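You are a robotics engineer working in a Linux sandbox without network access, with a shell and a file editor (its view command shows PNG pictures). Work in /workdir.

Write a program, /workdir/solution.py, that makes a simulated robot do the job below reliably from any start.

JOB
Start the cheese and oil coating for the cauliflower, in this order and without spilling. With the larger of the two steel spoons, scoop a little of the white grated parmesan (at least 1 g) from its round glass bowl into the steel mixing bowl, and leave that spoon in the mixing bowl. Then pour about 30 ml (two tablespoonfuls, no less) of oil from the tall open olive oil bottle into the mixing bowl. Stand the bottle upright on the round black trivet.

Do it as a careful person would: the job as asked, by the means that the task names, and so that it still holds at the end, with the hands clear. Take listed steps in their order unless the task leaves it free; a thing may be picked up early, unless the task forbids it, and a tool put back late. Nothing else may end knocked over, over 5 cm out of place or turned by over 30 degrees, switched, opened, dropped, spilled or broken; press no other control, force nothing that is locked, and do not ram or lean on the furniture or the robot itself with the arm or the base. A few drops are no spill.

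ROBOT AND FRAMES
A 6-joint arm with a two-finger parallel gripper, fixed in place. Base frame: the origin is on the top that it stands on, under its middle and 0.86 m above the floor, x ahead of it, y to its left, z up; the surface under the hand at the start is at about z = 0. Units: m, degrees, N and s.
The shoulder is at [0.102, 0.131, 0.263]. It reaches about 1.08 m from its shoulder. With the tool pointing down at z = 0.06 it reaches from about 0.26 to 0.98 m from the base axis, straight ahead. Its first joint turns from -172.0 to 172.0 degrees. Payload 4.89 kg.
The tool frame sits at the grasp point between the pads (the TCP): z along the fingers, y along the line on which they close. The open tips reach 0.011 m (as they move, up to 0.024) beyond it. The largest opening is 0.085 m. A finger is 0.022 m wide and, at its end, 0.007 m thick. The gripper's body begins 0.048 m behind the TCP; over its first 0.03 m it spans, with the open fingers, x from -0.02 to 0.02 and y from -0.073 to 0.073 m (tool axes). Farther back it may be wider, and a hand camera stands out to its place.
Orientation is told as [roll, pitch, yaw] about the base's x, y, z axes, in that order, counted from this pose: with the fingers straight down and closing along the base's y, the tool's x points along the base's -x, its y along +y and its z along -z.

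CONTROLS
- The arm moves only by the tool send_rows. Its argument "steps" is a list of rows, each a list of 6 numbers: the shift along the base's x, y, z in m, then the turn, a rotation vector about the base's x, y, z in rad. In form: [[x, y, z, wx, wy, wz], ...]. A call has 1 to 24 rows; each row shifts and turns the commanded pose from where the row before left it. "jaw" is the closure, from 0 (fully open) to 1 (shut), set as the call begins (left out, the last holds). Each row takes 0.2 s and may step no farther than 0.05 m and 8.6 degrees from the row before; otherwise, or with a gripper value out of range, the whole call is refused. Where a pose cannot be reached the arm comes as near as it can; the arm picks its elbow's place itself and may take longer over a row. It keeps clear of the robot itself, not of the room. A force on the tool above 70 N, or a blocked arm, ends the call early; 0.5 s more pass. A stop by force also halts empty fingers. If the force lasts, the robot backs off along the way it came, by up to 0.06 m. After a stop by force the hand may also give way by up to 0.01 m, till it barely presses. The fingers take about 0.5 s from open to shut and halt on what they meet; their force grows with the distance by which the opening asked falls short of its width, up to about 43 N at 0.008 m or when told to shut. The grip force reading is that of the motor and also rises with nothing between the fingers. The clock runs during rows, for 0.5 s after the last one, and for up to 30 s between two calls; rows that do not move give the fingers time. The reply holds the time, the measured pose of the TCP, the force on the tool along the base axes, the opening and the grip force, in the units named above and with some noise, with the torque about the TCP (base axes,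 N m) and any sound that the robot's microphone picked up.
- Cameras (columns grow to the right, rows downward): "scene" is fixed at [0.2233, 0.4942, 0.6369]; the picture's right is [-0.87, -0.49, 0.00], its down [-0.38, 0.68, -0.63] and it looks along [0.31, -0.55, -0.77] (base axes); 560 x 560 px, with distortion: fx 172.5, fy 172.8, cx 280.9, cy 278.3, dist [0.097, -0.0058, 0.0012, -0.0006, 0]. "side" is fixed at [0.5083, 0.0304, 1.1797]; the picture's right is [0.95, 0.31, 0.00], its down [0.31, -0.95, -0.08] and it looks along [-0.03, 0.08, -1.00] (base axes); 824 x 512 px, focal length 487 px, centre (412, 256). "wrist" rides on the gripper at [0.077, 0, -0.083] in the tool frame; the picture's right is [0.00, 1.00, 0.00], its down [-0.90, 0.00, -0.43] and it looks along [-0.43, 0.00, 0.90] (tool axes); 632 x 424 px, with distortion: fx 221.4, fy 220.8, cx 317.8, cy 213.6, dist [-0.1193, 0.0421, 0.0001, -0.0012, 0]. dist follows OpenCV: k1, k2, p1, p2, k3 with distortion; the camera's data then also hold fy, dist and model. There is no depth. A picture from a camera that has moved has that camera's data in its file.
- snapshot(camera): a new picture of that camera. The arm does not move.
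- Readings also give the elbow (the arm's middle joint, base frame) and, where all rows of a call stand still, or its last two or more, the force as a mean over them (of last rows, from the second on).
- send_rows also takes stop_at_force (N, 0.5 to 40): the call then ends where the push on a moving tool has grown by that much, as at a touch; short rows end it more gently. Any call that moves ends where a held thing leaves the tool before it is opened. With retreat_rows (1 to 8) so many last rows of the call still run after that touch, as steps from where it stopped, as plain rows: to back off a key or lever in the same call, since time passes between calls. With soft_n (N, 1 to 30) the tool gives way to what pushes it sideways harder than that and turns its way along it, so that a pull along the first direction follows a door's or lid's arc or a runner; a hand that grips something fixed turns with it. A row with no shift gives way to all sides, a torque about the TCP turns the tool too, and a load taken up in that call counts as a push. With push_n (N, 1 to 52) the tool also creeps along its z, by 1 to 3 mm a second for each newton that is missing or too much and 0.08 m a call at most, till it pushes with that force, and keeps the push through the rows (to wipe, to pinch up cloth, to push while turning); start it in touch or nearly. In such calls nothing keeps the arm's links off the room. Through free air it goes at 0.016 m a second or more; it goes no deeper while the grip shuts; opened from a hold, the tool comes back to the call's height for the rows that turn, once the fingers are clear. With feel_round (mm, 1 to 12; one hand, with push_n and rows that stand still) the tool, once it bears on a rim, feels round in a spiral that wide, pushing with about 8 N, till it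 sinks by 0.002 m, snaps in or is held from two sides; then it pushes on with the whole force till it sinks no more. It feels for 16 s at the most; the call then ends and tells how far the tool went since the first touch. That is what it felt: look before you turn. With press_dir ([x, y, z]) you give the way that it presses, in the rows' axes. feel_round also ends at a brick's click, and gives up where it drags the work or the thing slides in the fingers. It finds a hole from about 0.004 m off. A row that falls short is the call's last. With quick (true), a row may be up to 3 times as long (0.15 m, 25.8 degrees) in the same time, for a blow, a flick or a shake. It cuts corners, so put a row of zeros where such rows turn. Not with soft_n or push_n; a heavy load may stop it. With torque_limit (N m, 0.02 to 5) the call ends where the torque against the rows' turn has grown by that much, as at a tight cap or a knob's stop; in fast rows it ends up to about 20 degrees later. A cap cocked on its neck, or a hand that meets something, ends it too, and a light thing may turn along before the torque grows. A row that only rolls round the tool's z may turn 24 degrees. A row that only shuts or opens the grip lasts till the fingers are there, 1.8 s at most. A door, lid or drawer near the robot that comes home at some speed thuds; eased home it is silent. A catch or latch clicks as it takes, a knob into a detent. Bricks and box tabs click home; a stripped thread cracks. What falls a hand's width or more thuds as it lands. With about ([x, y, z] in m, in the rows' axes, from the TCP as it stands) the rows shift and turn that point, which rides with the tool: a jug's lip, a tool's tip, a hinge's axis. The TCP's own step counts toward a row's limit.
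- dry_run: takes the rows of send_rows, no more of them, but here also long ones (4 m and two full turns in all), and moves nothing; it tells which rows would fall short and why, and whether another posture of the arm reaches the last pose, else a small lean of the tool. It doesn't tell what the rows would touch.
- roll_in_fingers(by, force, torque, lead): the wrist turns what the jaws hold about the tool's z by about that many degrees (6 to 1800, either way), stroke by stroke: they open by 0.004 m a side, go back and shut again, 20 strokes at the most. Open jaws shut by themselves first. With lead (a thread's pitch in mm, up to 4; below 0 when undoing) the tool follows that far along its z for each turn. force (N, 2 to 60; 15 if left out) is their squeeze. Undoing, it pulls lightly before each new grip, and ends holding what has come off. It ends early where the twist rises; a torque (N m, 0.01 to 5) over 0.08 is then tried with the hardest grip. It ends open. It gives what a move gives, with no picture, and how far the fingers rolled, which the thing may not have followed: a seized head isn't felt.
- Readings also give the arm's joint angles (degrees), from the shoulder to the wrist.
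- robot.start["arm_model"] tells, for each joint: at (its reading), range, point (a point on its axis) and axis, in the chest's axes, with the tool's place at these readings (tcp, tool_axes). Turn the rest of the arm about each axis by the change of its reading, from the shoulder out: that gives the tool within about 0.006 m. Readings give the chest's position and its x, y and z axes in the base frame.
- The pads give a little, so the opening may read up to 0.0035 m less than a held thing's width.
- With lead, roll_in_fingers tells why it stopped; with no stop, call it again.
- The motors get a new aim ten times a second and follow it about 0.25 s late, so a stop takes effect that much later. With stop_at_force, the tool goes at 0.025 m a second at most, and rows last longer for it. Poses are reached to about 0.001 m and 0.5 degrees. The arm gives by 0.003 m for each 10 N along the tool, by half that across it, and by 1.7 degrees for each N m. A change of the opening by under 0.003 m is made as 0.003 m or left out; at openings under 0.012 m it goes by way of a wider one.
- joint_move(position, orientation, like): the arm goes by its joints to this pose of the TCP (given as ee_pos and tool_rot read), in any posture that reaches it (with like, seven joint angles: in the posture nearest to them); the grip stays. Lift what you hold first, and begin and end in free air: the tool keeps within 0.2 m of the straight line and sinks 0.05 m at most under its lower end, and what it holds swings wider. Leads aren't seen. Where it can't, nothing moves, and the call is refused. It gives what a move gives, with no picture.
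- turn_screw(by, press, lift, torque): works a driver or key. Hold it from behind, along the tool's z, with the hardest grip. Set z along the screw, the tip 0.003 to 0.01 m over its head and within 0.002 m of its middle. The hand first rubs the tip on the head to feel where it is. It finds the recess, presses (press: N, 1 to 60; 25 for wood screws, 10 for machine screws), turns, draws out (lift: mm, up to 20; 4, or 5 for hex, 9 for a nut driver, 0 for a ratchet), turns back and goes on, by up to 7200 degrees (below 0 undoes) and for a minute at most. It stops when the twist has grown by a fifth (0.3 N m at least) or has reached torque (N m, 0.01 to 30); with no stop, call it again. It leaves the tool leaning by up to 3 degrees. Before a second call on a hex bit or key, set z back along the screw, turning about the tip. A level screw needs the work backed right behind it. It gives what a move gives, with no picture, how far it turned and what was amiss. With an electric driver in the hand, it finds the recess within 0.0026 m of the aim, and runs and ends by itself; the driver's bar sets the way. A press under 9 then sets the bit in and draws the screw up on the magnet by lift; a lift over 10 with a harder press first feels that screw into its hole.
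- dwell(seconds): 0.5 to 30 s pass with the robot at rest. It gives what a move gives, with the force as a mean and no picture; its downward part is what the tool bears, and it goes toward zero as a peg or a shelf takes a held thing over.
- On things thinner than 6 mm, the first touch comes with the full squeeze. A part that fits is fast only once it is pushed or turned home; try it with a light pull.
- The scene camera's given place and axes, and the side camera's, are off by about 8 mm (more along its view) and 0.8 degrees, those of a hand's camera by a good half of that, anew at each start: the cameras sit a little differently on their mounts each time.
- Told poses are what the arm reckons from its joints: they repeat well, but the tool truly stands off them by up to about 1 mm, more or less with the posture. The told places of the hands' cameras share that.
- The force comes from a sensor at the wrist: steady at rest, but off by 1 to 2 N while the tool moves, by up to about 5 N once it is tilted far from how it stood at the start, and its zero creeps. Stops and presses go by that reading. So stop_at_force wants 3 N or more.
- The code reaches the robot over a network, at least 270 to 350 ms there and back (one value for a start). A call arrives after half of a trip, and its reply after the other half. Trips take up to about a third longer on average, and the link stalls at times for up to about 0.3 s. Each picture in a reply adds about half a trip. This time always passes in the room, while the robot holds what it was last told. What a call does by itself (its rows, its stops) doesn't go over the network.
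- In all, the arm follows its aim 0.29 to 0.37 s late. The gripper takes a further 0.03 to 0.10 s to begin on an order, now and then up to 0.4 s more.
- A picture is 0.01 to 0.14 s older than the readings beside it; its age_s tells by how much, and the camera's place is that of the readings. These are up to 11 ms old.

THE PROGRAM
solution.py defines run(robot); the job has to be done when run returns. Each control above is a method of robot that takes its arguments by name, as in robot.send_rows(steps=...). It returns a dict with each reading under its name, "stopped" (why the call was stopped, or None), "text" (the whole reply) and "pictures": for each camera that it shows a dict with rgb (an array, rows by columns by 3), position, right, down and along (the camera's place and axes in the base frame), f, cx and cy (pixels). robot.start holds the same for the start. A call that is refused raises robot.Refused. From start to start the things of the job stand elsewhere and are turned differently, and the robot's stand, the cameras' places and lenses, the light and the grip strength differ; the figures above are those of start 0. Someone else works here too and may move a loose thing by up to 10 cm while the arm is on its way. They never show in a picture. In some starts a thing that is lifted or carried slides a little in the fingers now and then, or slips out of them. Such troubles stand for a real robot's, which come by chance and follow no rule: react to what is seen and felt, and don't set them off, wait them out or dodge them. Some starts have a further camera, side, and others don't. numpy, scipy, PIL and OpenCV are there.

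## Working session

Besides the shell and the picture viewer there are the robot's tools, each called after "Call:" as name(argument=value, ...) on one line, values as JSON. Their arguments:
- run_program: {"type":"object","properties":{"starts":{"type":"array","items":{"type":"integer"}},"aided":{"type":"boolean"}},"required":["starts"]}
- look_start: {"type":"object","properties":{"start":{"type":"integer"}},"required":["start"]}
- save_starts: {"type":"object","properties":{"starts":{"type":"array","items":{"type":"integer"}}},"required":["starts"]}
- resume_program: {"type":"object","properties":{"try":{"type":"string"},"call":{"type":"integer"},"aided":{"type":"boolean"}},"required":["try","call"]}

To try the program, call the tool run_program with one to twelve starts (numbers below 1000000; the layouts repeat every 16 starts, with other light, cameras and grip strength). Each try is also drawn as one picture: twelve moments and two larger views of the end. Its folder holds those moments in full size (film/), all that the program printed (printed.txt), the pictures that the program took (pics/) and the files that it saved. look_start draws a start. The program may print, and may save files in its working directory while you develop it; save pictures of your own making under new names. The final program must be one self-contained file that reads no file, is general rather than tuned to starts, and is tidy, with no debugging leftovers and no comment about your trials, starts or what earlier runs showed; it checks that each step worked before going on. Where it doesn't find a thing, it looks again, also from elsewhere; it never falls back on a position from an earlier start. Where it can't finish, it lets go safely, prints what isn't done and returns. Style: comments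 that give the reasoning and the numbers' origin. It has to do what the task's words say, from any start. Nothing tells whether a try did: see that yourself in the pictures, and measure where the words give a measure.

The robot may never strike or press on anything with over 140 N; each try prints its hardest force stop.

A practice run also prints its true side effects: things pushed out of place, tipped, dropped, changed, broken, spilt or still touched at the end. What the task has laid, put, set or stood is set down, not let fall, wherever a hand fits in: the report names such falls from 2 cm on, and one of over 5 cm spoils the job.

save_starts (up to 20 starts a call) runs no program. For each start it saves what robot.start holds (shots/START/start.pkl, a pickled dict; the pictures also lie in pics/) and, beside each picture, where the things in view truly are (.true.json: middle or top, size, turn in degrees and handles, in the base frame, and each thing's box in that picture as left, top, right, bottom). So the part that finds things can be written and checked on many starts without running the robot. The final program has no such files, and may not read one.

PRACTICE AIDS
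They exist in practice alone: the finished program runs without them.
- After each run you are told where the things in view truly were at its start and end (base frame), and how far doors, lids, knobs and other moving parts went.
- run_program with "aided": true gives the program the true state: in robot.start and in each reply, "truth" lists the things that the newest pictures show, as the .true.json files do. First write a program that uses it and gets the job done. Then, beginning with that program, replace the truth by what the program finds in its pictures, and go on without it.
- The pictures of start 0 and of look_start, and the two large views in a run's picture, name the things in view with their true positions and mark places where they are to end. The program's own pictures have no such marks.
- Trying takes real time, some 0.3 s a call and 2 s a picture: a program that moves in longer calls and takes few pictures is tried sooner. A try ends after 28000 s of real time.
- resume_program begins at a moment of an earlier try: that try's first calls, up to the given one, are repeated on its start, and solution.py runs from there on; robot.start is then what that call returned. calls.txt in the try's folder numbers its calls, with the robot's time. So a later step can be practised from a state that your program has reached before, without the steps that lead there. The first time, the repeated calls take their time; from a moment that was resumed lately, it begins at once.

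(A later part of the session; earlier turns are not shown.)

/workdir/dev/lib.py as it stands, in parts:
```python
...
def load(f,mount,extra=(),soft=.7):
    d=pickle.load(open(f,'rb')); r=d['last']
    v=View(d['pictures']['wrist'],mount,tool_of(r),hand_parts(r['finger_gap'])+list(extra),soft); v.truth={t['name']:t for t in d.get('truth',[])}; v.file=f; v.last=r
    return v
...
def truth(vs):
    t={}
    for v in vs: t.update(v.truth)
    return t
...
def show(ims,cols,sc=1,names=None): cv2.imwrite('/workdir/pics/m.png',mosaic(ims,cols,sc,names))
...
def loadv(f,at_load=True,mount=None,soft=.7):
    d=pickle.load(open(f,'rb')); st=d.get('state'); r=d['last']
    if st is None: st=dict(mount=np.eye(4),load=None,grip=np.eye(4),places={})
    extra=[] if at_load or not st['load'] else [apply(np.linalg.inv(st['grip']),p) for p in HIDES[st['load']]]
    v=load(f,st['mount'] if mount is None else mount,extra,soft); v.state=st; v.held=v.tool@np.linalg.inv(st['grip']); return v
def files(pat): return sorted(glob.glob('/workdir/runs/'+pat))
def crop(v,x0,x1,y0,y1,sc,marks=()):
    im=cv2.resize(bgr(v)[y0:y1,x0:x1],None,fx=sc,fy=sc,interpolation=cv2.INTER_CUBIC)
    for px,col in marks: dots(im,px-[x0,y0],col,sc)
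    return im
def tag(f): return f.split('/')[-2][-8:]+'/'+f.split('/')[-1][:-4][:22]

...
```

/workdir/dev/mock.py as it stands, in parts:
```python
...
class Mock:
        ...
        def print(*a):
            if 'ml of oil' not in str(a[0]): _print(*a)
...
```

```bash
cd /workdir/dev; sed -n 1,320p p2_vis.py
```

```text
# ---------------------------------------------------------------- pictures

def blur(image, sigma):
    return cv2.GaussianBlur(image, (0, 0), sigma)


def box(xs, ys, zs):
    return np.array([[x, y, z] for x in xs for y in ys for z in zs], float)


def hand_parts(opening):
    """Convex parts of the hand that show in its camera, as corner points in the tool frame."""
    parts = [box((-0.02, 0.033), (-0.036, 0.036), (-0.07, -0.058))]
    for side in (-1, 1):
        pad = side * (opening / 2 + np.array([-0.001, 0.009]))
        parts.append(box((-0.012, 0.012), pad, (-0.03, TIP_REACH - 1.7 * opening ** 2)))
        parts.append(np.vstack([box((-0.019, 0.019), pad + side * np.array([-0.002, 0.014]), (-0.03,)),
                                box((-0.019, 0.019), (side * 0.01, side * 0.07), (-0.07,))]))
    return parts


class View:
    """One picture of the hand camera. Its place is the told one, corrected by the shared mount."""

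    def __init__(self, picture, mount, tool, blocking, softness=0.7):
        self.rgb = picture['rgb'].astype(np.float32)
        self.grey = np.log(self.rgb.mean(2) + 10)         # in logs, contrast does not depend on the light
        axes = np.column_stack([picture['right'], picture['down'], picture['along']])
        self.told = pose(picture['position'], Rotation.from_matrix(axes).as_matrix())
        self.focal = np.array([picture['f'], picture.get('fy', picture['f'])])
        self.middle = np.array([picture['cx'], picture['cy']])
        self.lens = picture.get('dist', np.zeros(5))
        self.mount, self.tool = mount, tool
        self.slopes = cv2.merge([cv2.Sobel(blur(self.grey, softness), cv2.CV_32F, *order, scale=softness / 5.6)
                                 for order in ((1, 0), (0, 1))])
        self.free = self.free_of([apply(tool, part) for part in blocking])

    @property
    def camera(self):
        return self.told @ self.mount

    def pixels(self, points):
        """Column and row of base-frame points, by OpenCV's lens model."""
        camera = self.camera
        seen = (points - camera[:3, 3]) @ camera[:3, :3]
        depth = np.maximum(seen[..., 2], 0.2 * np.abs(seen[..., :2]).max(-1) + 1e-6)   # behind means far outside
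        x, y = seen[..., 0] / depth, seen[..., 1] / depth
        r2 = np.minimum(x * x + y * y, 5.0)               # the picture's corners lie at about 3
        k1, k2, p1, p2, k3 = self.lens
        gain = 1 + r2 * (k1 + r2 * (k2 + r2 * k3))
        bent = [x * gain + 2 * p1 * x * y + p2 * (r2 + 2 * x * x), y * gain + p1 * (r2 + 2 * y * y) + 2 * p2 * x * y]
        return (np.stack(bent, -1) * self.focal + self.middle).astype(np.float32)

    def free_of(self, parts):
        """A picture that is 1 where none of these convex parts is in the way."""
        blocked = np.zeros(self.grey.shape, np.uint8)
        for corners in parts:
            edges = corners[:, None, None] + np.linspace(0, 1, 5)[:, None] * (corners[None] - corners[:, None])[:, :, None]
            cv2.fillConvexPoly(blocked, cv2.convexHull(self.pixels(edges).reshape(-1, 2).astype(np.int32)), 1)
        blocked[[0, -1]] = blocked[:, [0, -1]] = 1
        return 1 - cv2.dilate(blocked, np.ones((7, 7))).astype(np.float32)


def read(image, pixels):
    """The image's values at an array of pixel places; 0 outside."""
    rows = pixels.reshape(-1, pixels.shape[-2], 2)
    parts = [cv2.remap(image, rows[at:at + 30000], None, cv2.INTER_LINEAR) for at in range(0, len(rows), 30000)]
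    return np.concatenate(parts).reshape(pixels.shape[:-1] + image.shape[2:])


def level_grid(centre, half, step):
    """Points of a level square round the centre; columns run along x and rows along y."""
    ticks = np.arange(-round(half / step), round(half / step) + 1) * step
    return centre + ticks[None, :, None] * X + ticks[:, None, None] * Y


def table_ties(views, centre):
    """Patches of the table's grain that two views share, as (view, view, ray, ray) in camera axes."""
    step, patch, slack = 0.0015, 16, 10                   # 5 cm patches may be 15 mm apart
    grid = level_grid(flat(centre), 0.75, step)
    maps = []
    for view in views:
        pixels, eye = view.pixels(grid), view.camera[:3, 3]
        grain = read(view.grey, pixels)
        usable = (read(view.free, pixels) > 0.99) & (np.linalg.norm(grid - flat(eye), axis=2) < 1.3 * eye[2])
        maps.append((np.tanh((blur(grain, 1.2) - blur(grain, 6)) / 0.05),
                     cv2.erode(usable.astype(np.uint8), np.ones((49, 49)), borderValue=0)))
    ties, wide = [], patch + slack
    for i, j in combinations(range(len(views)), 2):
        (first, usable), (second, usable_too) = maps[i], maps[j]
        for row, column in 24 * np.argwhere((usable & usable_too)[::24, ::24]):
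            if min(row, column) < wide or max(row, column) >= len(grid) - wide:
                continue
            match = cv2.matchTemplate(second[row - wide:row + wide + 1, column - wide:column + wide + 1],
                                      first[row - patch:row + patch + 1, column - patch:column + patch + 1],
                                      cv2.TM_CCOEFF_NORMED)
            _, best, _, (u, v) = cv2.minMaxLoc(match)
            if best < 0.5 or not (0 < u < 2 * slack and 0 < v < 2 * slack):
                continue
            m = match[v - 1:v + 2, u - 1:u + 2]
            twist = (m[0, 0] + m[2, 2] - m[0, 2] - m[2, 0]) / 4
            curve = np.array([[m[1, 0] + m[1, 2] - 2 * best, twist], [twist, m[0, 1] + m[2, 1] - 2 * best]])
            if np.linalg.eigvalsh(curve)[1] > -0.02:      # a mere line fixes one direction only
                continue
            offset = [u - slack, v - slack] - np.linalg.solve(curve, [m[1, 2] - m[1, 0], m[2, 1] - m[0, 1]]) / 2
            point = grid[row, column]
            ties.append((i, j, apply(np.linalg.inv(views[i].camera), point),
                         apply(np.linalg.inv(views[j].camera), point + flat(offset * step))))
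    return ties


def calibrate(views, mount):
    """Set the mount's error (some 5 mm and half a degree) so that the views agree on the table top.

    Returns the number of patches that then agree within a millimetre.
    """
    told = np.array([view.told for view in views])
    error, agreeing = np.zeros(6), 0
    for _ in range(2):
        ties = table_ties(views, told[:, :3, 3].mean(0))
        if len(ties) < 30:
            break
        first, second, first_ray, second_ray = map(np.array, zip(*ties))

        def misses(error):
            cameras = told @ pose(error[:3], Rotation.from_rotvec(error[3:]).as_matrix())
            spots = []
            for which, rays in ((first, first_ray), (second, second_ray)):
                eye, ray = cameras[which, :3, 3], np.einsum('nij,nj->ni', cameras[which, :3, :3], rays)
                spots.append(eye[:, :2] - ray[:, :2] * eye[:, 2:] / ray[:, 2:])
            # The last terms keep the error near its stated size where the views leave it open.
            return np.concatenate([1000 * (spots[0] - spots[1]).ravel(), error / 0.01])

        for scale in (3, 1, 0.5):                         # mm; things on the table and the floor are outliers
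            error = least_squares(misses, error, loss='cauchy', f_scale=scale, x_scale=0.01).x
        mount[:] = pose(error[:3], Rotation.from_rotvec(error[3:]).as_matrix())
        agreeing = np.sum(np.linalg.norm(misses(error)[:-6].reshape(-1, 2), axis=1) < 1)
    return agreeing


# ---------------------------------------------------------------- the things' shapes

def strokes(points, length):
    """A polyline cut into even strokes of about that length: an array [stroke, end, xyz]."""
    way = np.concatenate([[0], np.cumsum(np.linalg.norm(np.diff(points, axis=0), axis=1))])
    marks = np.linspace(0, way[-1], max(2, round(way[-1] / length) + 1))
    points = np.column_stack([np.interp(marks, way, column) for column in points.T])
    return np.stack([points[:-1], points[1:]], 1)


def ring(radius, height):
    return strokes(radius * heading(np.linspace(0, 360, 91)) + height * UP, radius / 10)


# All sizes are measured in close pictures of the things. Each thing's origin is on the table under its middle.
BOWL_RADIUS, BOWL_HEIGHT = 0.080, 0.078
GLASS_RADIUS, GLASS_HEIGHT, HEAP_RADIUS, HEAP_HEIGHT = 0.053, 0.044, 0.038, 0.022
TRIVET_RADIUS, TRIVET_HEIGHT = 0.090, 0.018
CAULIFLOWER_RADIUS, CAULIFLOWER_HEIGHT = 0.085, 0.11
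RIMS = {'mixing bowl': ring(BOWL_RADIUS, BOWL_HEIGHT),
        'parmesan': np.vstack([ring(GLASS_RADIUS - 0.001, GLASS_HEIGHT), ring(HEAP_RADIUS, HEAP_HEIGHT)]),
        'trivet': ring(TRIVET_RADIUS - 0.001, TRIVET_HEIGHT - 0.002)}

# The large spoon as it lies, handle to tip: place along it, half width, height of the edge.
# The teaspoon is a quarter shorter, so this outline does not fit it.
SPOON_EDGE = np.array([[-95.5, 0, 2], [-94, 3.4, 2], [-91, 5.7, 2], [-85, 6, 2], [-65, 5.7, 3], [-45, 4.9, 6], [-20, 3.6, 11],
                       [0, 2.6, 14], [18, 2.1, 16], [30, 2.9, 16], [33, 4.9, 15], [36, 8.9, 15], [40, 13, 15],
                       [45, 16.2, 14], [50, 18.1, 14], [56, 19.4, 14], [62, 19.8, 14], [68, 19.5, 14], [74, 18.3, 14],
                       [80, 16.2, 14], [85, 13.4, 14], [90, 9.4, 14], [93, 6.2, 14], [94.5, 3.4, 14], [94.7, 0, 14]]) / 1000
SPOON = strokes(np.vstack([SPOON_EDGE, SPOON_EDGE[-2::-1] * [1, -1, 1]]), 0.004)
SPOON_HANDLE, SPOON_BOWL = SPOON[SPOON[:, 0, 0] < 0.03], SPOON[SPOON[:, 0, 0] >= 0.03]
SPOON_FRONT = strokes(np.vstack([SPOON_EDGE[8:], SPOON_EDGE[-2:7:-1] * [1, -1, 1]]), 0.002)    # what shows of it when held
SPOON_TIP = SPOON_EDGE[-1]
# How it rests with its handle on a bowl's rim: the tip's m past the middle and over the table, and the pitch.
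LEANING = {'mixing bowl': (0.02, 0.008, 43), 'parmesan': (0.015, 0.018, 22)}
# No edges are expected 13 mm beside the spoon or in line with it; ribs and long edges fail that.
ROUND_SPOON = np.vstack([strokes(SPOON_EDGE[3:-4] * [1, side, 1] + side * 0.013 * Y, 0.008) for side in (-1, 1)]
                        + [strokes(np.array([[0.105, side, 0], [0.135, side, 0]]) * [end, 0.004, 1], 0.008)
                           for side in (-1, 1) for end in (-1, 1)])

# The bottle, foot to mouth: height, half width across the flats, radius of the corners.
BOTTLE_SHAPE = np.array([[4, 29.7, 11], [186, 29.7, 11], [194, 29.4, 11], [202, 27.6, 11], [212, 21.9, 12],
                         [222, 16.6, 15], [230, 13.8, 13.8], [286, 13.8, 13.8]]) / 1000
BOTTLE_WIDTH, BOTTLE_HEIGHT, BOTTLE_WALL = 0.061, 0.288, 0.0023
LABELS = {1: (0.026, 0.167), -1: (0.022, 0.147)}      # half width and top of the front (+x) and the back label


def on_spoon(along):
    """The point of the spoon's midline at that place."""
    return np.array([along, 0, np.interp(along, SPOON_EDGE[:, 0], SPOON_EDGE[:, 2])])


def spoon_at(centre, azimuth, ahead, height, pitch):
    """The spoon's pose with its tip that far ahead of the centre and that high, pitched tip down."""
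    axes = turn(UP, azimuth) @ turn(Y, pitch)
    return pose(flat(centre) + ahead * heading(azimuth) + height * UP - axes @ SPOON_TIP, axes)


def bottle_section(height, normal, inset=0.0):
    """The point of the bottle's rounded square at a height where its wall faces that way (radians)."""
    half, corner = (np.interp(height, BOTTLE_SHAPE[:, 0], BOTTLE_SHAPE[:, k]) - inset for k in (1, 2))
    return np.stack(np.broadcast_arrays(*[(half - corner) * np.sign(part) + corner * part
                                          for part in (np.cos(normal), np.sin(normal))], height), -1)


def bottle_outline(view, poses):
    """The bottle's two side contours as this view sees them, for each pose."""
    heights = np.concatenate([np.arange(4, 180, 11), np.arange(180, 236, 3), np.arange(236, 287, 8)]) / 1000
    eye = np.einsum('nji,nj->ni', poses[:, :3, :3], view.camera[:3, 3] - poses[:, :3, 3])[:, None]
    bearing, distance = np.arctan2(eye[..., 1], eye[..., 0]), np.hypot(eye[..., 0], eye[..., 1])
    sides = []
    for side in (-1, 1):
        normal = bearing + side * np.pi / 2 + 0 * heights
        for _ in range(3):                    # the contour lies where the wall's tangent plane meets the eye
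            facing = np.stack([np.cos(normal), np.sin(normal), 0 * normal], -1)
            low, high = ((bottle_section(heights + by, normal) * facing).sum(-1) for by in (-0.003, 0.003))
            reach = (low + high) / 2 + (high - low) / 0.006 * (eye[..., 2] - heights)
            normal = bearing + side * np.arccos(np.clip(reach / distance, -1, 1))
        contour = bottle_section(heights, normal)
        sides.append(np.stack([contour[:, :-1], contour[:, 1:]], 2))
    return np.einsum('nij,nsej->nsei', poses[:, :3, :3], np.concatenate(sides, 1)) + poses[:, None, None, :3, 3]


# What each thing blocks of the picture when it is held (convex parts), and balls that wrap it.
HIDES = {'spoon': [box((-0.095, 0.035), (-0.007, 0.007), (0, 0.016)), SPOON_BOWL[::3, 0] * [1.05, 1.15, 1.3]],
         'bottle': [bottle_section(np.array(heights)[:, None], np.radians(np.arange(15, 360, 30))).reshape(-1, 3)
                    for heights in ((0.0, 0.19, 0.202, 0.228), (0.228, BOTTLE_HEIGHT))]}
WRAPS = {'spoon': np.array([[*on_spoon(along), 0.012 if along < 0.04 else 0.02]
                            for along in (-0.088, -0.06, -0.035, -0.01, 0.02, 0.05, 0.078)]),
         'bottle': np.array([[0, 0, height, radius] for height, radius in (
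             (0.025, 0.04), (0.07, 0.04), (0.11, 0.04), (0.15, 0.04), (0.19, 0.036), (0.225, 0.022), (0.255, 0.017),
             (0.28, 0.017))])}


# ---------------------------------------------------------------- matching shapes to pictures

FAINT = 0.03                                  # slope of the log brightness per pixel that wood grain reaches


def edge_match(view, outline):
    """For each stroke, how well an edge of the picture runs along it (-1 to 1), and whether it is seen."""
    ends = view.pixels(outline)
    middle, along = ends.mean(-2), ends[..., 1, :] - ends[..., 0, :]
    along /= np.linalg.norm(along, axis=-1, keepdims=True) + 1e-6
    slope = read(view.slopes, middle)
    across = slope[..., 0] * along[..., 1] - slope[..., 1] * along[..., 0]
    lengthwise = (slope * along).sum(-1)
    return (np.abs(across) - np.abs(lengthwise)) / (np.hypot(across, lengthwise) + 2 * FAINT), read(view.free, middle)


def outline_score(views, outline, enough=0.6):
    """Mean edge match of outlines [..., stroke, end, xyz], which may be given as a function of the view.

    It is cut where less than enough of an outline shows, for a mostly hidden one proves little.
    """
    total = seen = 0
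    for view in views:
        match, free = edge_match(view, outline(view) if callable(outline) else outline)
        total, seen = total + (match * free).mean(-1), seen + free.mean(-1)
    return total / np.maximum(seen, enough)


def poses_of(rows):
    """Poses for rows of x, y, z, azimuth, pitch and roll."""
    T = np.tile(np.eye(4), (len(rows), 1, 1))
    T[:, :3, :3], T[:, :3, 3] = Rotation.from_euler('ZYX', rows[:, 3:], degrees=True).as_matrix(), rows[:, :3]
    return T


def placed(poses, outline):
    return np.einsum('nij,sej->nsei', poses[:, :3, :3], outline) + poses[:, None, None, :3, 3]


def fit(score, start, slack, pivot=(0, 0, 0), rounds=9):
    """The pose near start with the best score, and that score. The score takes many poses at once.

    Slack gives the likely shifts (m) and turns about the pivot (degrees) in the thing's own axes.
    Each round tries a cloud of poses and shrinks it, so that near false peaks are passed over.
    """
    random = np.random.default_rng(0)
    best, spread, pivot = np.zeros(6), np.array(slack, float), pose(pivot, np.eye(3))
    for _ in range(rounds):
        rows = best + spread * np.vstack([np.zeros(6), random.normal(size=(40 * np.count_nonzero(slack), 6))])
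        poses = start @ pivot @ poses_of(rows) @ np.linalg.inv(pivot)
        scores = score(poses)
        best, spread = rows[np.argmax(scores)], 0.68 * spread
    return poses[np.argmax(scores)], scores.max()


def best_of(hits):
    return max(hits, key=lambda hit: hit[1])


def from_above(views, grid, measure):
    """Mean over the views of measure(view, pixels) on a level grid. Near, steep views count most."""
    total = weight = 0
    for view in views:
        pixels, offset = view.pixels(grid), view.camera[:3, 3] - grid
        sharpness = offset[..., 2] / (offset * offset).sum(-1)        # pixels per metre, but for a factor
        steep = np.hypot(offset[..., 0], offset[..., 1]) < 2 * offset[..., 2]
        share = read(view.free, pixels) * steep * sharpness ** 2
        total, weight = total + share * measure(view, pixels), weight + share
    return total / np.maximum(weight, 1e-6)


def edge_direction(view, pixels):
    """Edges as complex numbers with twice their angle, so that dark-to-light equals light-to-dark."""
    down, right = np.gradient(blur(read(view.grey, pixels), 0.8))
    slope = right + 1j * down
    return slope ** 2 / (np.abs(slope) ** 2 + FAINT ** 2)


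def whiteness(view, pixels):
    """1 for white food, 0 for what is less than half as bright in its weakest colour."""
    white = max(np.percentile(view.rgb.min(2), 99.5), 170)
    return np.clip((read(view.rgb, pixels).min(-1) / white - 0.5) / 0.3, 0, 1)
```

```bash
cd /workdir/dev; sed -n 320,617p p2_vis.py
```

```text
def greenness(view, pixels):
    """Near 1 on the labels' deep green, 0 on oil and on the pale glass."""
    colour = np.log(read(view.rgb, pixels) + 10)
    return np.clip((colour[..., 1] - colour[..., [0, 2]].max(-1) - 0.1) / 0.15, 0, 1)


def stands_out(view, pixels, step):
    """1 where the picture differs from the median colour round it: on small things, not along big edges."""
    colour = (45 * np.log(read(view.rgb, pixels) + 10)).astype(np.uint8)
    usual = cv2.medianBlur(colour, 2 * round(0.035 / step) + 1)
    return np.tanh(np.abs(colour - usual.astype(np.float32)).max(-1) / 45 / 0.2)


def gather(image, points, step, weights=1.0):
    """Weighted mean of a level grid's image over these points, with their origin at each cell."""
    cells = np.round(points[:, 1::-1] / step).astype(int)
    half = np.abs(cells).max()
    kernel = np.zeros((2 * half + 1,) * 2, np.float32)
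    np.add.at(kernel, tuple(cells.T + half), weights / len(cells))
    return cv2.filter2D(image.astype(np.float32), -1, kernel, borderType=cv2.BORDER_CONSTANT)


def band(inner, outer):
    points = level_grid(np.zeros(3), outer, 0.001).reshape(-1, 3)
    radii = np.linalg.norm(points, axis=1)
    return points[(radii >= inner) & (radii <= outer)]


def outline_map(edges, outline, step):
    """How well the edge directions fit the outline with its origin at each cell."""
    along = outline[:, 1] - outline[:, 0]
    expected = -np.exp(2j * np.arctan2(along[:, 1], along[:, 0]))
    return sum(gather(part(edges), outline.mean(1), step, part(expected)) for part in (np.real, np.imag))


def peaks(scores, count, spacing):
    """Row and column of the highest cells that lie at least spacing cells apart."""
    scores = scores.astype(np.float32)
    for _ in range(count):
        column, row = cv2.minMaxLoc(scores)[3]
        yield row, column
        cv2.circle(scores, (column, row), int(spacing), -1e9, -1)


def search_grid(centre, half, height, margin):
    step = float(np.clip(half / 100, 0.0015, 0.0025))     # about a pixel, in close and in far views
    return level_grid(flat(centre) + height * UP, half + margin, step), step


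def standing(point, azimuth=0.0):
    return pose(flat(point), turn(UP, azimuth))


# ---------------------------------------------------------------- finding the things
# Each finder searches a square round a centre and returns the thing's pose and a score.

def fit_rim(views, name, near, enough=0.6):
    return fit(lambda poses: outline_score(views, placed(poses, RIMS[name]), enough), standing(near),
               [0.002, 0.002, 0, 0, 0, 0], rounds=6)


def find_bowl(views, centre, half):
    grid, step = search_grid(centre, half, BOWL_HEIGHT, BOWL_RADIUS)
    scores = outline_map(from_above(views, grid, edge_direction), RIMS['mixing bowl'], step)
    return best_of(fit_rim(views, 'mixing bowl', grid[cell]) for cell in peaks(scores, 3, 0.03 / step))


def find_trivet(views, centre, half):
    """A ring whose inside is filled with parallel ribs."""
    grid, step = search_grid(centre, half, TRIVET_HEIGHT - 0.002, TRIVET_RADIUS)
    edges = from_above(views, grid, edge_direction)
    ribs = np.hypot(*(gather(part(edges), band(0, 0.07), step) for part in (np.real, np.imag)))
    cell = next(peaks(outline_map(edges, RIMS['trivet'], step) + np.minimum(ribs, 0.4), 1, 1))
    T, score = fit_rim(views, 'trivet', grid[cell])
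    return T, score * min(1, ribs[cell] / 0.2)


def find_parmesan(views, centre, half):
    """A round white heap inside a glass rim. Salt, butter and timer are smaller or lack the rim."""
    grid, step = search_grid(centre, half, HEAP_HEIGHT, GLASS_RADIUS)
    white = from_above(views, grid, whiteness)
    heap = gather(white, band(0.6 * HEAP_RADIUS, 0.9 * HEAP_RADIUS), step) - gather(white, band(0.044, 0.055), step)
    fits = [(fit_rim(views, 'parmesan', grid[cell]), heap[cell]) for cell in peaks(heap, 4, 0.04 / step)]
    return best_of((T, score * share) for (T, score), share in fits)


def find_cauliflower(views, centre, half):
    grid, step = search_grid(centre, half, 0.6 * CAULIFLOWER_HEIGHT, CAULIFLOWER_RADIUS)
    white = from_above(views, grid, whiteness)
    scores = gather(white, band(0, 0.065), step) - gather(white, band(0.085, 0.11), step)
    cell = next(peaks(scores, 1, 1))
    return standing(grid[cell]), scores[cell]


def spoon_score(views, poses):
    """The worse of handle and bowl counts most, for many things have a long edge or a round one."""
    handle, bowl, around = (outline_score(views, placed(poses, part)) for part in (SPOON_HANDLE, SPOON_BOWL, ROUND_SPOON))
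    return (handle + bowl + np.minimum(handle, bowl)) / 3 - np.maximum(around, 0)


def lying_spoons(views, centre, half):
    """Where the large spoon may lie flat: poses and scores, best first."""
    grid, step = search_grid(centre, half, 0.009, SPOON_TIP[0])
    marks = from_above(views, grid, lambda view, pixels: stands_out(view, pixels, step))
    points = band(0, 0.12)
    outside = np.hypot(np.maximum(np.abs(points[:, 1]) - np.interp(points[:, 0], *SPOON_EDGE.T[:2]), 0),
                       np.maximum(np.abs(points[:, 0]) - SPOON_TIP[0], 0))
    parts = [points[(outside == 0) & part] for part in (points[:, 0] < 0.03, points[:, 1] > 0.008, points[:, 1] < -0.008)]
    parts.append(points[(outside > 0.007) & (outside < 0.02)])
    best, azimuths = np.full(marks.shape, -1.0), np.zeros(marks.shape)
    for azimuth in range(0, 360, 4):
        handle, left, right, around = (gather(marks, part @ turn(UP, azimuth).T, step) for part in parts)
        scores = np.sqrt(np.abs(handle * np.minimum(left, right))) - 1.5 * around
        azimuths[scores > best] = azimuth
        best = np.maximum(best, scores)
    best[np.linalg.norm(grid, axis=2) > 1.05] = -1        # fingers that point down reach no farther
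    hits = []
    for cell in peaks(best, 5, 0.03 / step):
        T, score = fit_spoon(views, standing(grid[cell], azimuths[cell]), [0.003, 0.003, 0, 2, 0, 0], rounds=7)
        hits.append((T, score + best[cell]))
    return sorted(hits, key=lambda hit: -hit[1])


def fit_spoon(views, start, slack, pivot=(0, 0, 0), rounds=9):
    return fit(lambda poses: spoon_score(views, poses), start, slack, pivot, rounds)


def leaning_spoon(views, name, bowl):
    """The spoon as it leans in a bowl, by its handle alone: cheese and reflections hide the rest."""
    def score(poses):
        return outline_score(views, placed(poses, SPOON_HANDLE)) - np.maximum(
            outline_score(views, placed(poses, ROUND_SPOON[ROUND_SPOON[:, 0, 0] < -0.02])), 0)

    aside = np.array([spoon_at(side * Y, 0, *LEANING[name]) for side in np.arange(-0.024, 0.025, 0.002)])
    poses = (poses_of(box(*flat(bowl)[:, None]).repeat(240, 0) @ np.eye(3, 6) + np.outer(np.arange(0, 360, 1.5), np.eye(6)[3]))[:, None]
             @ aside).reshape(-1, 4, 4)
    starts = poses[np.argsort(-score(poses))[:6]]
    return best_of(fit(score, T, [0.006, 0.001, 0.002, 1, 3, 0], on_spoon(-0.02), rounds=7) for T in starts)


def spoon_in_space(views, guess, first_view):
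    """The spoon's whole pose from two views, for one that has fallen may lie tilted on other things.

    The view that gave the guess left the height open, so poses along its line of sight are tried.
    """
    ray = first_view.camera[:3, 3] - guess[:3, 3]
    tilts = poses_of(np.outer(np.arange(-24, 25, 4), np.eye(6)[4]))
    poses = np.concatenate([shifted(guess, rise * ray / ray[2]) @ tilts for rise in np.arange(-0.012, 0.05, 0.002)])
    starts = poses[np.argsort(-spoon_score(views, poses))[:4]]
    free, score = best_of(fit_spoon(views, T, [0.003, 0.002, 0.002, 1.5, 2, 8]) for T in starts)
    lying = fit_spoon(views, standing(guess[:3, 3], azimuth_of(guess[:3, 0])), [0.003, 0.003, 0, 2, 0, 0])
    return best_of([lying, (free, 0.85 * score)])         # three more freedoms always fit a little better


def held_spoon(view, taken, last, pivot):
    """The spoon's pose in the pads, which let it slide by 20 mm and pitch by 25 degrees from how it was taken.

    Sliding in looks much like pitching down, so a pose near the last one is preferred.
    """
    def score(poses):
        drift = np.linalg.norm(poses[:, :3, :3] @ SPOON_TIP + poses[:, :3, 3] - apply(last, SPOON_TIP), axis=1)
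        return outline_score([view], placed(poses, SPOON_FRONT)) - 2 * drift

    rows = box(np.arange(-0.02, 0.021, 0.0015), np.arange(-0.002, 0.0021, 0.001), np.arange(-25, 25.1, 1.2))
    pads = pose(pivot, np.eye(3))
    poses = taken @ pads @ poses_of(rows @ np.eye(6)[[0, 1, 4]]) @ np.linalg.inv(pads)
    starts = poses[np.argsort(-score(poses))[:4]]
    return best_of(fit(score, T, [0.001, 0.0004, 0, 0.2, 0.7, 0], pivot, rounds=5) for T in starts)


def heap_on(view, spoon):
    """How much of the spoon's length (m) is heaped from side to side; its highlights are narrower."""
    places = np.arange(0.04, 0.094, 0.001)
    halves = np.minimum(0.75 * np.interp(places, *SPOON_EDGE.T[:2]), 0.013)
    points = np.array([on_spoon(along) + 0.003 * UP + np.linspace(-half, half, 15)[:, None] * Y
                       for along, half in zip(places, halves)])
    return 0.001 * np.sum(whiteness(view, view.pixels(apply(spoon, points))).mean(1) > 0.7)


def dark_column(view, feet):
    """How much darker the picture is along upright lines over these feet than to both sides of them."""
    aside = np.cross(feet - view.camera[:3, 3], UP)
    aside *= 0.055 / (np.linalg.norm(aside, axis=-1, keepdims=True) + 1e-6)
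    darkness = cv2.erode(blur(np.log(view.rgb[..., [0, 2]].mean(2) + 10), 1), np.ones((3, 3)))    # wipes out the print
    total = seen = 0
    for height in np.linspace(0.02, 0.12, 6):
        pixels = [view.pixels(feet + height * UP + side * aside) for side in (-1, 0, 1)]
        left, middle, right = (read(darkness, place) for place in pixels)
        free = np.min([read(view.free, place) for place in pixels], 0)
        total, seen = total + free * np.clip(np.minimum(left, right) - middle, -0.2, 0.6), seen + free
    return total / 6, seen / 6


def fit_bottle(views, start, slack, pivot=(0, 0, 0), rounds=9):
    return fit(lambda poses: outline_score(views, lambda view: bottle_outline(view, poses)), start, slack, pivot, rounds)


def find_bottle(views, centre, half):
    """The standing bottle: a dark column of oil in all views, and the contours of its glass."""
    step = 0.008
    grid = level_grid(flat(centre), half, step)
    dark, seen = np.sum([dark_column(view, grid) for view in views], 0)
    scores = blur(dark / (seen + 0.5), 1)
    fits = [(fit_bottle(views, standing(grid[cell], azimuth), [0.006, 0.006, 0, 10, 0, 0]), scores[cell])
            for cell in peaks(scores, 3, 0.06 / step) for azimuth in (0, 30, 60)]
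    return best_of((T, score + darker) for (T, score), darker in fits)


# Each finder with the score that it must reach: about two thirds of what the true thing gets.
FINDERS = {'mixing bowl': (find_bowl, 0.38), 'parmesan': (find_parmesan, 0.2), 'trivet': (find_trivet, 0.3),
           'bottle': (find_bottle, 0.62)}
# Likewise for a spoon that lies, leans or is held, for a near bottle, and for a rim under the hand.
LIES, LEANS, HELD, STANDS, RIM_SHOWS = 0.27, 0.34, 0.22, 0.27, 0.25


# ---------------------------------------------------------------- the oil

def facing_label(views, bottle):
    """The same pose, turned by quarter turns so that its x axis comes out of the front label."""
    wall = box([BOTTLE_WIDTH / 2], np.linspace(-0.018, 0.018, 13), np.linspace(0.02, 0.115, 20))
    turned = [bottle @ pose(np.zeros(3), turn(UP, 90 * quarter)) for quarter in range(4)]
    green, light, seen = np.zeros((3, 4))
    for quarter, T in enumerate(turned):
        for view in views:
            toward, pixels = flat(view.camera[:3, 3] - T[:3, 3]), view.pixels(apply(T, wall))
            share = read(view.free, pixels).mean() * max(toward @ T[:3, 0] / np.linalg.norm(toward) - 0.4, 0)
            green[quarter] += share * greenness(view, pixels).mean()
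            light[quarter] += share * (np.median(read(view.grey, pixels)) - np.median(view.grey) + 0.6)
            seen[quarter] += share
    # The front label is green, the back one white; oil is over 0.6 darker (in logs) than the room.
    green, light = green / (seen + 0.02), light / (seen + 0.02)
    return turned[np.argmax(green + np.roll(light, 2) - np.roll(np.abs(green), 1) - np.roll(np.abs(green), -1))]


def surface_match(view, bottle, levels):
    """For each oil level: the summed edge match of the surface's rim, and how many of its strokes show."""
    rim = strokes(bottle_section(0.1, np.radians(np.arange(5, 370, 10)), BOTTLE_WALL) * [1, 1, 0], 0.002)
    rim = rim - (rim @ bottle[2, :3])[..., None] * UP / bottle[2, 2]                   # level in the room
    outline = apply(bottle, rim + levels[:, None, None, None] * UP)
    match, free = edge_match(view, outline)
    eye, pixels = apply(np.linalg.inv(bottle), view.camera[:3, 3]), view.pixels(outline.mean(-2))
    for side, (half, top) in LABELS.items():
        if side * eye[0] > BOTTLE_WIDTH / 2:
            label = box([side * BOTTLE_WIDTH / 2], (-half, half), (0.01, top))
            free = free * read(view.free_of([apply(bottle, label)]), pixels)
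    # An edge with green right under it belongs to a label that shows through the glass.
    label_edge = greenness(view, view.pixels(outline.mean(-2) - 0.0015 * UP))
    return (match * free * (1 - label_edge)).sum(-1), free.sum(-1)


def oil_level(sightings, lowest, highest):
    """The oil's height in the bottle and its score, from pairs of a view and the bottle's pose in it."""
    levels = np.arange(lowest, highest, 0.0001)
    match, seen = np.sum([surface_match(view, bottle, levels) for view, bottle in sightings], 0)
    scores = gaussian_filter1d(match / (seen + 15), 7)    # joins the two flanks of the bright meniscus
    return levels[np.argmax(scores)], scores.max()


class Oil:
    """How much the bottle holds and how it runs out, from its inner shape in slices."""

    # The stream in ml/s is RATE * (excess - HELD_BACK) ** POWER, where excess is the ml above the lip.
    RATE, HELD_BACK, POWER = 0.02, 20.0, 1.3

    def __init__(self):
        cell, lip = 0.0005, 0.0105
        heights, across = np.meshgrid(np.arange(0.008, BOTTLE_HEIGHT, cell), np.arange(-0.03, 0.03, cell) + cell / 2,
                                      indexing='ij')
        half, corner = (np.interp(heights, BOTTLE_SHAPE[:, 0], BOTTLE_SHAPE[:, k]) - BOTTLE_WALL for k in (1, 2))
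        into_corner = np.maximum(np.abs(across) - half + corner, 0)
        widths = 2 * (half - corner + np.sqrt(np.maximum(corner ** 2 - into_corner ** 2, 0))) * (np.abs(across) < half)
        volumes = widths * cell ** 2 * 1e6
        self.levels, self.filled = heights[:, 0], np.cumsum(volumes.sum(1))
        self.volumes = []                     # what it held at each gauging
        self.tilts = np.arange(60, 100, 0.5)
        self.kept = np.array([volumes[(heights - BOTTLE_HEIGHT) * cos(tilt) < (across - lip) * sin(tilt)].sum()
                              for tilt in self.tilts])

    def volume(self, level):
        return np.interp(level, self.levels, self.filled)

    def level(self, volume):
        return np.interp(volume, self.filled, self.levels)

    def tilt_for(self, volume, excess):
        return np.interp(excess - volume, -self.kept, self.tilts)

    def poured(self):
        return self.volumes[0] - self.volumes[-1]

    def excess_for(self, portion):
        return 60 + 1.5 * portion

    def seconds_for(self, portion, tilt):
        """How long the portion takes at a steady tilt, less the second that tilting in and out adds."""
        excess = self.volumes[-1] - np.interp(tilt, self.tilts, self.kept) - np.linspace(0, portion, 20)
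        return portion * np.mean(1 / (self.RATE * np.maximum(excess - self.HELD_BACK, 10) ** self.POWER)) - 1.2
```

```bash
cd /workdir/runs; for s in 208 209 213; do echo == $s; grep -n -B7 -A3 "Stopped" 015_start$s/log.txt | cut -c1-230; done; for s in 210 211 212; do grep CAL 015_start$s/log.txt; done
```

```text
== 208
60-#39 snap ['gauge_spoon', 'scoop']
61-    held_spoon 0.18 [0.22  0.281 0.084] err=[-14  46 -21] yaw 109/-72.0 pitch,roll 1,-0/99 cpu 0.4
62-PRINT Trying again: the spoon is not seen in the fingers
63-#40 still_holds send_5 t=94.0 real=207 p=[0.2283, 0.2527, 0.1168] q=[43, 1, 0, 145, 139, 105, 114] F=[0.93, 0.02, 0.08] gap=0.0065  
64-#41 add_cheese send_5 t=95.9 real=212 p=[0.2279, 0.2523, 0.1608] q=[43, -6, 0, 142, 128, 105, 114] F=[0.8, 0.2, -0.4] gap=0.0065  
65-    choose 120 room 0.010
66-#42 travel send_10 t=98.0 real=218 p=[0.1891, 0.2518, 0.2035] q=[49, -17, 0, 142, 119, 105, 108] F=[0.9, 0.3, -1.0] gap=0.0065  
67:PRINT Stopped: the arm did not arrive (it fell short). Not done: cheese into the bowl, spoon left in the bowl, oil into the bowl, bottle on the trivet.
68-#43 still_holds send_5 t=99.9 real=223 p=[0.1893, 0.2518, 0.2034] q=[49, -17, 0, 142, 119, 105, 108] F=[0.83, 0.4, -1.07] gap=0.0065  
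69-PRINT The hand could not be cleared: there is no clear way for the arm.
70-mount [ 5.8267 -2.104  -2.7773]
== 209
53-#36 snap ['gauge_spoon', 'bring_over']
54-    held_spoon 0.41 [0.352 0.029 0.084] err=[0 1 2] yaw 70/70.0 pitch,roll 11,-0/6 cpu 0.5
55-    heap_on 0.0
56-    fit_rim 0.55 [0.376 0.104 0.   ] err=[-1  1  0] yaw 0/-45.0 pitch,roll 0,0/0 cpu 0.0
57-#37 scoop send_12 t=96.5 real=196 p=[0.3521, 0.0376, 0.1356] q=[6, 6, 0, 139, 126, 122, 122] F=[0.7, -1.9, 0.3] gap=0.0088  
58-#38 scoop send_16 t=100.7 real=218 p=[0.353, 0.0411, 0.0789] q=[-12, 5, 0, 153, 157, 97, 97] F=[0.5, 0.2, -0.4] gap=0.0088  
59-#39 scoop send_16 t=104.0 real=226 p=[0.3494, 0.0309, 0.0798] q=[-33, 0, 0, 159, 156, 77, 76] F=[0.3, 0.7, -1.0] gap=0.0088  
60:PRINT Stopped: the arm did not arrive (it fell short). Not done: cheese into the bowl, spoon left in the bowl, oil into the bowl, bottle on the trivet.
61-#40 still_holds send_5 t=106.1 real=230 p=[0.3494, 0.0309, 0.0798] q=[-33, 0, 0, 159, 156, 77, 76] F=[0.25, 0.61, -1.22] gap=0.0088  
62-#41 travel send_15 t=110.2 real=237 p=[0.4242, -0.2034, 0.2211] q=[-53, -8, 0, 135, 133, 81, 118] F=[0.1, 1.2, -0.9] gap=0.0088  
63-#42 travel send_15 t=114.2 real=246 p=[0.3624, -0.4694, 0.1067] q=[-73, 24, 0, 125, 166, 84, 160] F=[-0.1, 0.4, -0.3] gap=0.0088  
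== 213
86-    held_spoon 0.62 [ 0.657 -0.124  0.154] err=[ 0 -1 -1] yaw 67/72.0 pitch,roll 79,-3/80 cpu 0.5
87-    heap_on 0.0
88-#57 leave_in_bowl send_14 t=157.4 real=334 p=[0.6477, -0.1484, 0.1372] q=[-28, 27, 0, 104, 131, 87, 82] F=[0.3, -0.9, -0.4] gap=0.0092  
89-    choose (0, 0, 0, 10) room 0.040
90-    choose (np.float64(-46.507373736595575), 1, 0) room 0.028
91-    choose 70 room 0.060
92-#58 travel send_19 t=162.2 real=344 p=[0.2441, -0.1112, 0.2025] q=[-69, -44, 0, 151, 105, 89, -1] F=[-0.1, -0.1, 0.0] gap=0.0092  
93:PRINT Stopped: the arm did not arrive (it fell short). Not done: spoon left in the bowl, oil into the bowl, bottle on the trivet.
94-#59 still_holds send_5 t=164.2 real=349 p=[0.2442, -0.1113, 0.2026] q=[-69, -44, 0, 151, 105, 89, -1] F=[0.22, -0.21, 0.25] gap=0.0092  
95-#60 travel send_14 t=168.1 real=357 p=[0.4359, -0.1678, 0.2379] q=[-43, -5, 0, 127, 120, 89, -59] F=[-0.7, -0.1, 0.0] gap=0.0092  
96-#61 travel send_14 t=171.9 real=364 p=[0.6775, -0.0491, 0.1051] q=[-17, 32, 0, 102, 134, 89, -114] F=[-0.2, -0.5, -0.6] gap=0.0092  
   CAL vol 498.2 tilt 83.63 excess 89.4 hold 2.0
   CAL got 27.6 total 27.6
   CAL vol 470.6 tilt 83.31 excess 49.9 hold 3.0
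   CAL got -2.7 total 24.9
   CAL vol 473.3 tilt 83.83 excess 71.5 hold 0.4
   CAL got 2.0 total 26.9
   CAL vol 508.5 tilt 82.53 excess 59.7 hold 2.0
   CAL got -1.8 total -1.8
   CAL vol 510.3 tilt 83.65 excess 101.9 hold 0.4
   CAL got 7.0 total 5.2
   CAL vol 503.3 tilt 81.99 excess 36.0 hold 4.0
   CAL got -2.7 total 2.4
   CAL vol 439.9 tilt 84.74 excess 71.1 hold 3.0
   CAL got 6.7 total 6.7
   CAL vol 433.2 tilt 84.31 excess 48.9 hold 2.0
   CAL got 1.7 total 8.4
   CAL vol 434.0 tilt 84.77 excess 66.1 hold 3.0
   CAL got 0.5 total 6.4
   CAL vol 433.4 tilt 84.18 excess 44.3 hold 2.0
   CAL got -2.7 total 3.7
   CAL vol 436.2 tilt 85.85 excess 107.3 hold 0.4
   CAL got 14.7 total 18.3
```

```bash
cd /workdir/runs; ls 015_start208 | head -60 | tr '\n' ' '; echo; tail -5 015_start208/calls.txt | cut -c1-600; python3 - <<'E'
import pickle
d=pickle.load(open('/workdir/runs/015_start208/v000_start.pkl','rb'))
print(d['text'][:3000]); print(d['arm_model'])
E
sed -n 20,70p 015_start208/log.txt | cut -c1-200
```

```text
calls.txt film film.png log.txt pics printed.txt solution.py v000_start.pkl v001___init__-_init2.pkl v003_survey-_run_module_as_main.pkl v005_survey-_run_module_as_main.pkl v007_survey-_run_module_as_main.pkl v009_survey-_run_module_as_main.pkl v011_survey-_run_module_as_main.pkl v013_survey-_run_module_as_main.pkl v015_survey-_run_module_as_main.pkl v018_search_spoon-add_cheese.pkl v020_search_spoon-add_cheese.pkl v022_search_spoon-add_cheese.pkl v024_pick_spoon-pick_spoon.pkl v029_gauge_spoon-pick_spoon.pkl v033_locate-bring_over.pkl v035_gauge_spoon-bring_over.pkl v039_gauge_spoon-scoop.pkl 
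39 91.5 s snapshot
40 94.0 s send_rows
41 95.9 s send_rows
42 98.0 s send_rows
43 99.9 s send_rows
time: 0.0
ee_pos: [0.644, -0.042, 0.4024]
tool_rot: [0.0, 0.0, 0.0]
force: [0.0, 0.0, 0.0]
torque: [0.0, 0.0, 0.0]
finger_gap: 0.0853
gripper_force: 0.1
joint angles: [-17.4, 10.8, 0.0, 84.5, 95.3, 90.0, -17.4]
elbow: [0.138, -0.0172, 0.6809]
chest position: [-0.0001, 0.0001, 0.2629]
chest axes: [[1.0, 0.0, 0.0], [0.0, 1.0, 0.0], [0.0, 0.0, 1.0]]
{'at': [-17.36, 10.77, 0.0, 84.5, 95.29, 90.0, -17.36], 'range': [[-170.0, 170.0], [-95.0, 112.0], [0.0, 0.0], [2.0, 164.0], [-66.0, 273.0], [-170.0, 170.0], [-175.0, 175.0]], 'point': [[0.06, 0.0, 0.0], [0.1012, 0.1317, 0.0], [0.1012, 0.1317, 0.0], [0.1379, -0.017, 0.4176], [0.5104, -0.1334, 0.3815], [0.5483, -0.0122, 0.3815], [0.6438, -0.0421, 0.2816]], 'axis': [[0.0, 0.0, 1.0], [0.2983, 0.9545, 0.0], [0.0, 0.0, 0.0], [0.2983, 0.9545, 0.0], [-0.2983, -0.9545, 0.0], [-0.9545, 0.2983, -0.0004], [0.0004, -0.0002, -1.0]], 'slides': [False, False, False, False, False, False, False], 'tcp': [0.6439, -0.0421, 0.1395], 'tool_axes': [[-1.0, -0.0001, -0.0004], [-0.0001, 1.0, -0.0002], [0.0004, -0.0002, -1.0]]}
    find bottle 1.09 [ 0.872 -0.126  0.   ] err=[4 2 0] yaw -14/-15.0 pitch,roll 0,0/0 cpu 5.2
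    find_cauliflower 0.77 [0.0543 0.3209 0.    ] cpu 0.2
#16 grip send_2 t=36.0 real=78 p=[0.171, -0.4695, 0.4305] q=[-95, -10, 0, 105, 105, 84, -25] F=[0.81, 0.5, 0.11] gap=0.032  
#17 travel send_21 t=41.4 real=86 p=[0.6711, -0.0576, 0.2201] q=[-21, 26, 0, 89, 103, 81, 37] F=[-0.7, -1.0, 0.2] gap=0.032  
#18 snap ['search_spoon', 'add_cheese']
    lying_spoons 0.73 [ 0.634 -0.065  0.   ] err=[4 2 0] yaw -168/-167.0 pitch,roll 0,0/0 cpu 1.5
    lying_spoons 0.49 [0.956 0.209 0.   ] err=[326 276   0] yaw -87/-167.0 pitch,roll 0,0/0 cpu 1.5
#19 travel send_8 t=46.2 real=98 p=[0.6469, -0.091, 0.1174] q=[-22, 28, 0, 106, 134, 89, -2] F=[-0.1, -0.2, 0.6] gap=0.032  
#20 snap ['search_spoon', 'add_cheese']
#21 travel send_11 t=50.1 real=105 p=[0.6746, 0.0295, 0.1597] q=[-5, 31, 0, 91, 112, 100, -44] F=[0.7, -1.0, -0.6] gap=0.032  
#22 snap ['search_spoon', 'add_cheese']
    spoon_in_space 0.31 [ 0.629 -0.065  0.   ] err=[-1  2  0] yaw -167/-167.0 pitch,roll 0,0/0 cpu 1.4
    choose 0 room 0.132
#23 travel send_6 t=54.0 real=115 p=[0.6423, -0.0608, 0.111] q=[-18, 29, 0, 105, 131, 92, -31] F=[0.1, -0.4, -0.3] gap=0.032  
#24 snap ['pick_spoon', 'pick_spoon']
    fit_spoon 0.33 [ 0.63  -0.065  0.   ] err=[0 2 0] yaw -167/-167.0 pitch,roll 0,0/0 cpu 0.1
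#25 pick_spoon send_6 t=58.1 real=123 p=[0.6428, -0.0611, 0.0432] q=[-18, 36, 0, 106, 139, 92, -31] F=[-0.3, -0.4, 0.2] gap=0.032  
#26 pick_spoon send_6 t=60.2 real=125 p=[0.6429, -0.0608, 0.0268] q=[-18, 38, 0, 106, 141, 92, -31] F=[-0.2, -0.5, 0.3] gap=0.032  
#27 grip send_2 t=61.9 real=129 p=[0.6429, -0.0608, 0.0269] q=[-18, 38, 0, 106, 141, 92, -31] F=[-0.11, -0.36, 0.56] gap=0.0088  
#28 pick_spoon send_9 t=64.6 real=133 p=[0.6427, -0.0615, 0.1261] q=[-18, 27, 0, 104, 129, 92, -31] F=[0.2, -0.6, -1.1] gap=0.0088  
#29 snap ['gauge_spoon', 'pick_spoon']
    held_spoon 0.15 [ 0.628 -0.064  0.099] err=[-4 -1 16] yaw -166/-167.0 pitch,roll 2,0/30 cpu 0.5
PRINT Trying again: the spoon is not seen in the fingers
#30 still_holds send_5 t=67.5 real=139 p=[0.6428, -0.0614, 0.1262] q=[-18, 27, 0, 104, 129, 92, -31] F=[0.07, -0.57, -1.46] gap=0.0088  
#31 add_cheese send_5 t=69.3 real=143 p=[0.6422, -0.0612, 0.1601] q=[-18, 24, 0, 103, 124, 92, -31] F=[0.2, -0.5, -0.9] gap=0.0088  
    choose 110 room 0.022
#32 travel send_21 t=74.7 real=154 p=[0.2687, 0.2274, 0.1562] q=[19, -15, 0, 151, 138, 87, 149] F=[-0.8, -0.8, -0.6] gap=0.0088  
#33 snap ['locate', 'bring_over']
    find parmesan 0.36 [0.197 0.337 0.   ] err=[ 4 -3  0] yaw 0/0.0 pitch,roll 0,0/0 cpu 0.1
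    find_cauliflower 0.78 [0.062 0.315 0.   ] err=[ 17 -11   1] yaw 0/0.0 pitch,roll 0,0/0 cpu 0.0
    choose 110 room 0.016
#34 travel send_10 t=78.5 real=164 p=[0.2279, 0.255, 0.1127] q=[27, -6, 0, 153, 148, 86, 97] F=[0.2, -0.6, 0.1] gap=0.0088  
#35 snap ['gauge_spoon', 'bring_over']
    held_spoon 0.25 [0.217 0.282 0.092] err=[-6 14 21] yaw 110/109.0 pitch,roll -21,0/30 cpu 0.5
    heap_on 0.001
    fit_rim 0.55 [0.195 0.339 0.   ] err=[ 2 -1  0] yaw 0/0.0 pitch,roll 0,0/0 cpu 0.0
   !!MOVED parmesan bowl [0.193, 0.34, 0.022] [0.194, 0.338, 0.022]
#36 scoop send_14 t=83.1 real=182 p=[0.2191, 0.2775, 0.1384] q=[65, 30, 0, 114, 80, 132, 162] F=[2.6, 1.3, 0.8] gap=0.0088  
#37 scoop send_16 t=87.2 real=190 p=[0.2181, 0.2808, 0.0885] q=[59, 20, 0, 130, 121, 121, 137] F=[-0.1, 6.5, 17.8] gap=0.0065  
#38 scoop send_16 t=91.3 real=198 p=[0.2282, 0.2527, 0.1168] q=[43, 1, 0, 145, 139, 105, 114] F=[1.0, 0.0, 0.2] gap=0.0065  
#39 snap ['gauge_spoon', 'scoop']
    held_spoon 0.18 [0.22  0.281 0.084] err=[-14  46 -21] yaw 109/-72.0 pitch,roll 1,-0/99 cpu 0.4
PRINT Trying again: the spoon is not seen in the fingers
#40 still_holds send_5 t=94.0 real=207 p=[0.2283, 0.2527, 0.1168] q=[43, 1, 0, 145, 139, 105, 114] F=[0.93, 0.02, 0.08] gap=0.0065  
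#41 add_cheese send_5 t=95.9 real=212 p=[0.2279, 0.2523, 0.1608] q=[43, -6, 0, 142, 128, 105, 114] F=[0.8, 0.2, -0.4] gap=0.0065  
    choose 120 room 0.010
#42 travel send_10 t=98.0 real=218 p=[0.1891, 0.2518, 0.2035] q=[49, -17, 0, 142, 119, 105, 108] F=[0.9, 0.3, -1.0] gap=0.0065  
PRINT Stopped: the arm did not arrive (it fell short). Not done: cheese into the bowl, spoon left in the bowl, oil into the bowl, bottle on the trivet.
#43 still_holds send_5 t=99.9 real=223 p=[0.1893, 0.2518, 0.2034] q=[49, -17, 0, 142, 119, 105, 108] F=[0.83, 0.4, -1.07] gap=0.0065  
PRINT The hand could not be cleared: there is no clear way for the arm.
mount [ 5.8267 -2.104  -2.7773]
```

```bash
cd /workdir/dev; cat > t21.py <<'E'
from lib import *
ims=[];names=[]
for f in files('015_start208/v02[49]*')+files('015_start208/v03[59]*'):
    v=loadv(f); ims.append(crop(v,160,480,100,424,2)); names.append(tag(f)); print(tag(f), v.truth.get('spoon'))
show(ims,2,1,names)
E
python3 t21.py; grep -h "held_spoon" ../runs/015_start2*/log.txt | awk '{print $2, $(NF-2)}' | tr '\n' ';'; grep -h "grip send" ../runs/015_start2*/log.txt | grep -v "gap=0.03" | awk '{print $NF}' | tr '\n' ' '
```

```text
start208/v024_pick_spoon-pick_s {'name': 'spoon', 'centre': [0.63, -0.067, 0.009], 'size': [0.189, 0.039, 0.018], 'yaw': -167.0, 'tilt': 0, 'foot_top_z': [0.0, 0.018], 'handles': [[0.656, -0.061, 0.008]]}
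start208/v029_gauge_spoon-pick_ {'name': 'spoon', 'centre': [0.632, -0.064, 0.092], 'size': [0.189, 0.039, 0.018], 'yaw': -167.0, 'tilt': 30, 'foot_top_z': [0.037, 0.148], 'handles': [[0.654, -0.059, 0.105]]}
start208/v035_gauge_spoon-bring {'name': 'spoon', 'centre': [0.224, 0.265, 0.079], 'size': [0.189, 0.039, 0.018], 'yaw': 109.0, 'tilt': 30, 'foot_top_z': [0.023, 0.134], 'handles': [[0.232, 0.243, 0.092]]}
start208/v039_gauge_spoon-scoop {'name': 'spoon', 'centre': [0.234, 0.235, 0.114], 'size': [0.189, 0.039, 0.018], 'yaw': -72.0, 'tilt': 99, 'foot_top_z': [0.019, 0.209], 'handles': [[0.233, 0.238, 0.14]]}
0.15 2,0/30;0.25 -21,0/30;0.18 1,-0/99;0.51 2,-0/2;0.41 11,-0/6;0.54 1,-0/0;0.40 0,0/1;0.35 -3,-0/1;0.43 2,-0/2;0.60 82,-7/82;0.46 1,0/2;0.54 79,-2/79;0.54 1,-0/1;0.51 1,0/1;0.39 1,-0/2;0.36 0,-0/2;0.38 0,-0/2;0.38 1,0/2;0.40 -0,0/3;0.36 -0,0/2;0.65 79,-1/78;0.49 1,0/2;0.59 79,3/79;0.48 1,-0/3;0.46 -0,-0/3;0.33 2,-0/4;0.38 2,-0/3;0.65 81,5/81;0.55 1,0/3;0.61 80,-0/79;0.50 -1,-0/5;0.54 2,-0/4;0.47 0,-0/3;0.38 -1,0/3;0.62 79,-3/80;0.34 17,0/14;0.34 2,0/22;0.31 -0,0/24;0.53 1,0/3;0.51 1,-0/0;0.49 5,0/5;0.51 1,0/2;0.47 1,0/2;0.54 1,-0/1;0.51 -0,0/2;0.43 -0,0/2;0.58 1,-0/0;gap=0.0088 gap=0.0088 gap=0.0853 gap=0.0088 gap=0.0853 gap=0.0612 gap=0.0853 gap=0.0853 gap=0.0087 gap=0.0851 gap=0.0623 gap=0.0851 gap=0.0851 gap=0.0085 gap=0.0853 gap=0.0615 gap=0.0847 gap=0.0847 gap=0.0615 gap=0.0847 gap=0.0847 gap=0.0612 gap=0.0847 gap=0.0847 gap=0.0092 gap=0.0853 gap=0.0096 gap=0.0088 gap=0.0088 gap=0.0087 gap=0.0089 gap=0.009 gap=0.0087 
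```

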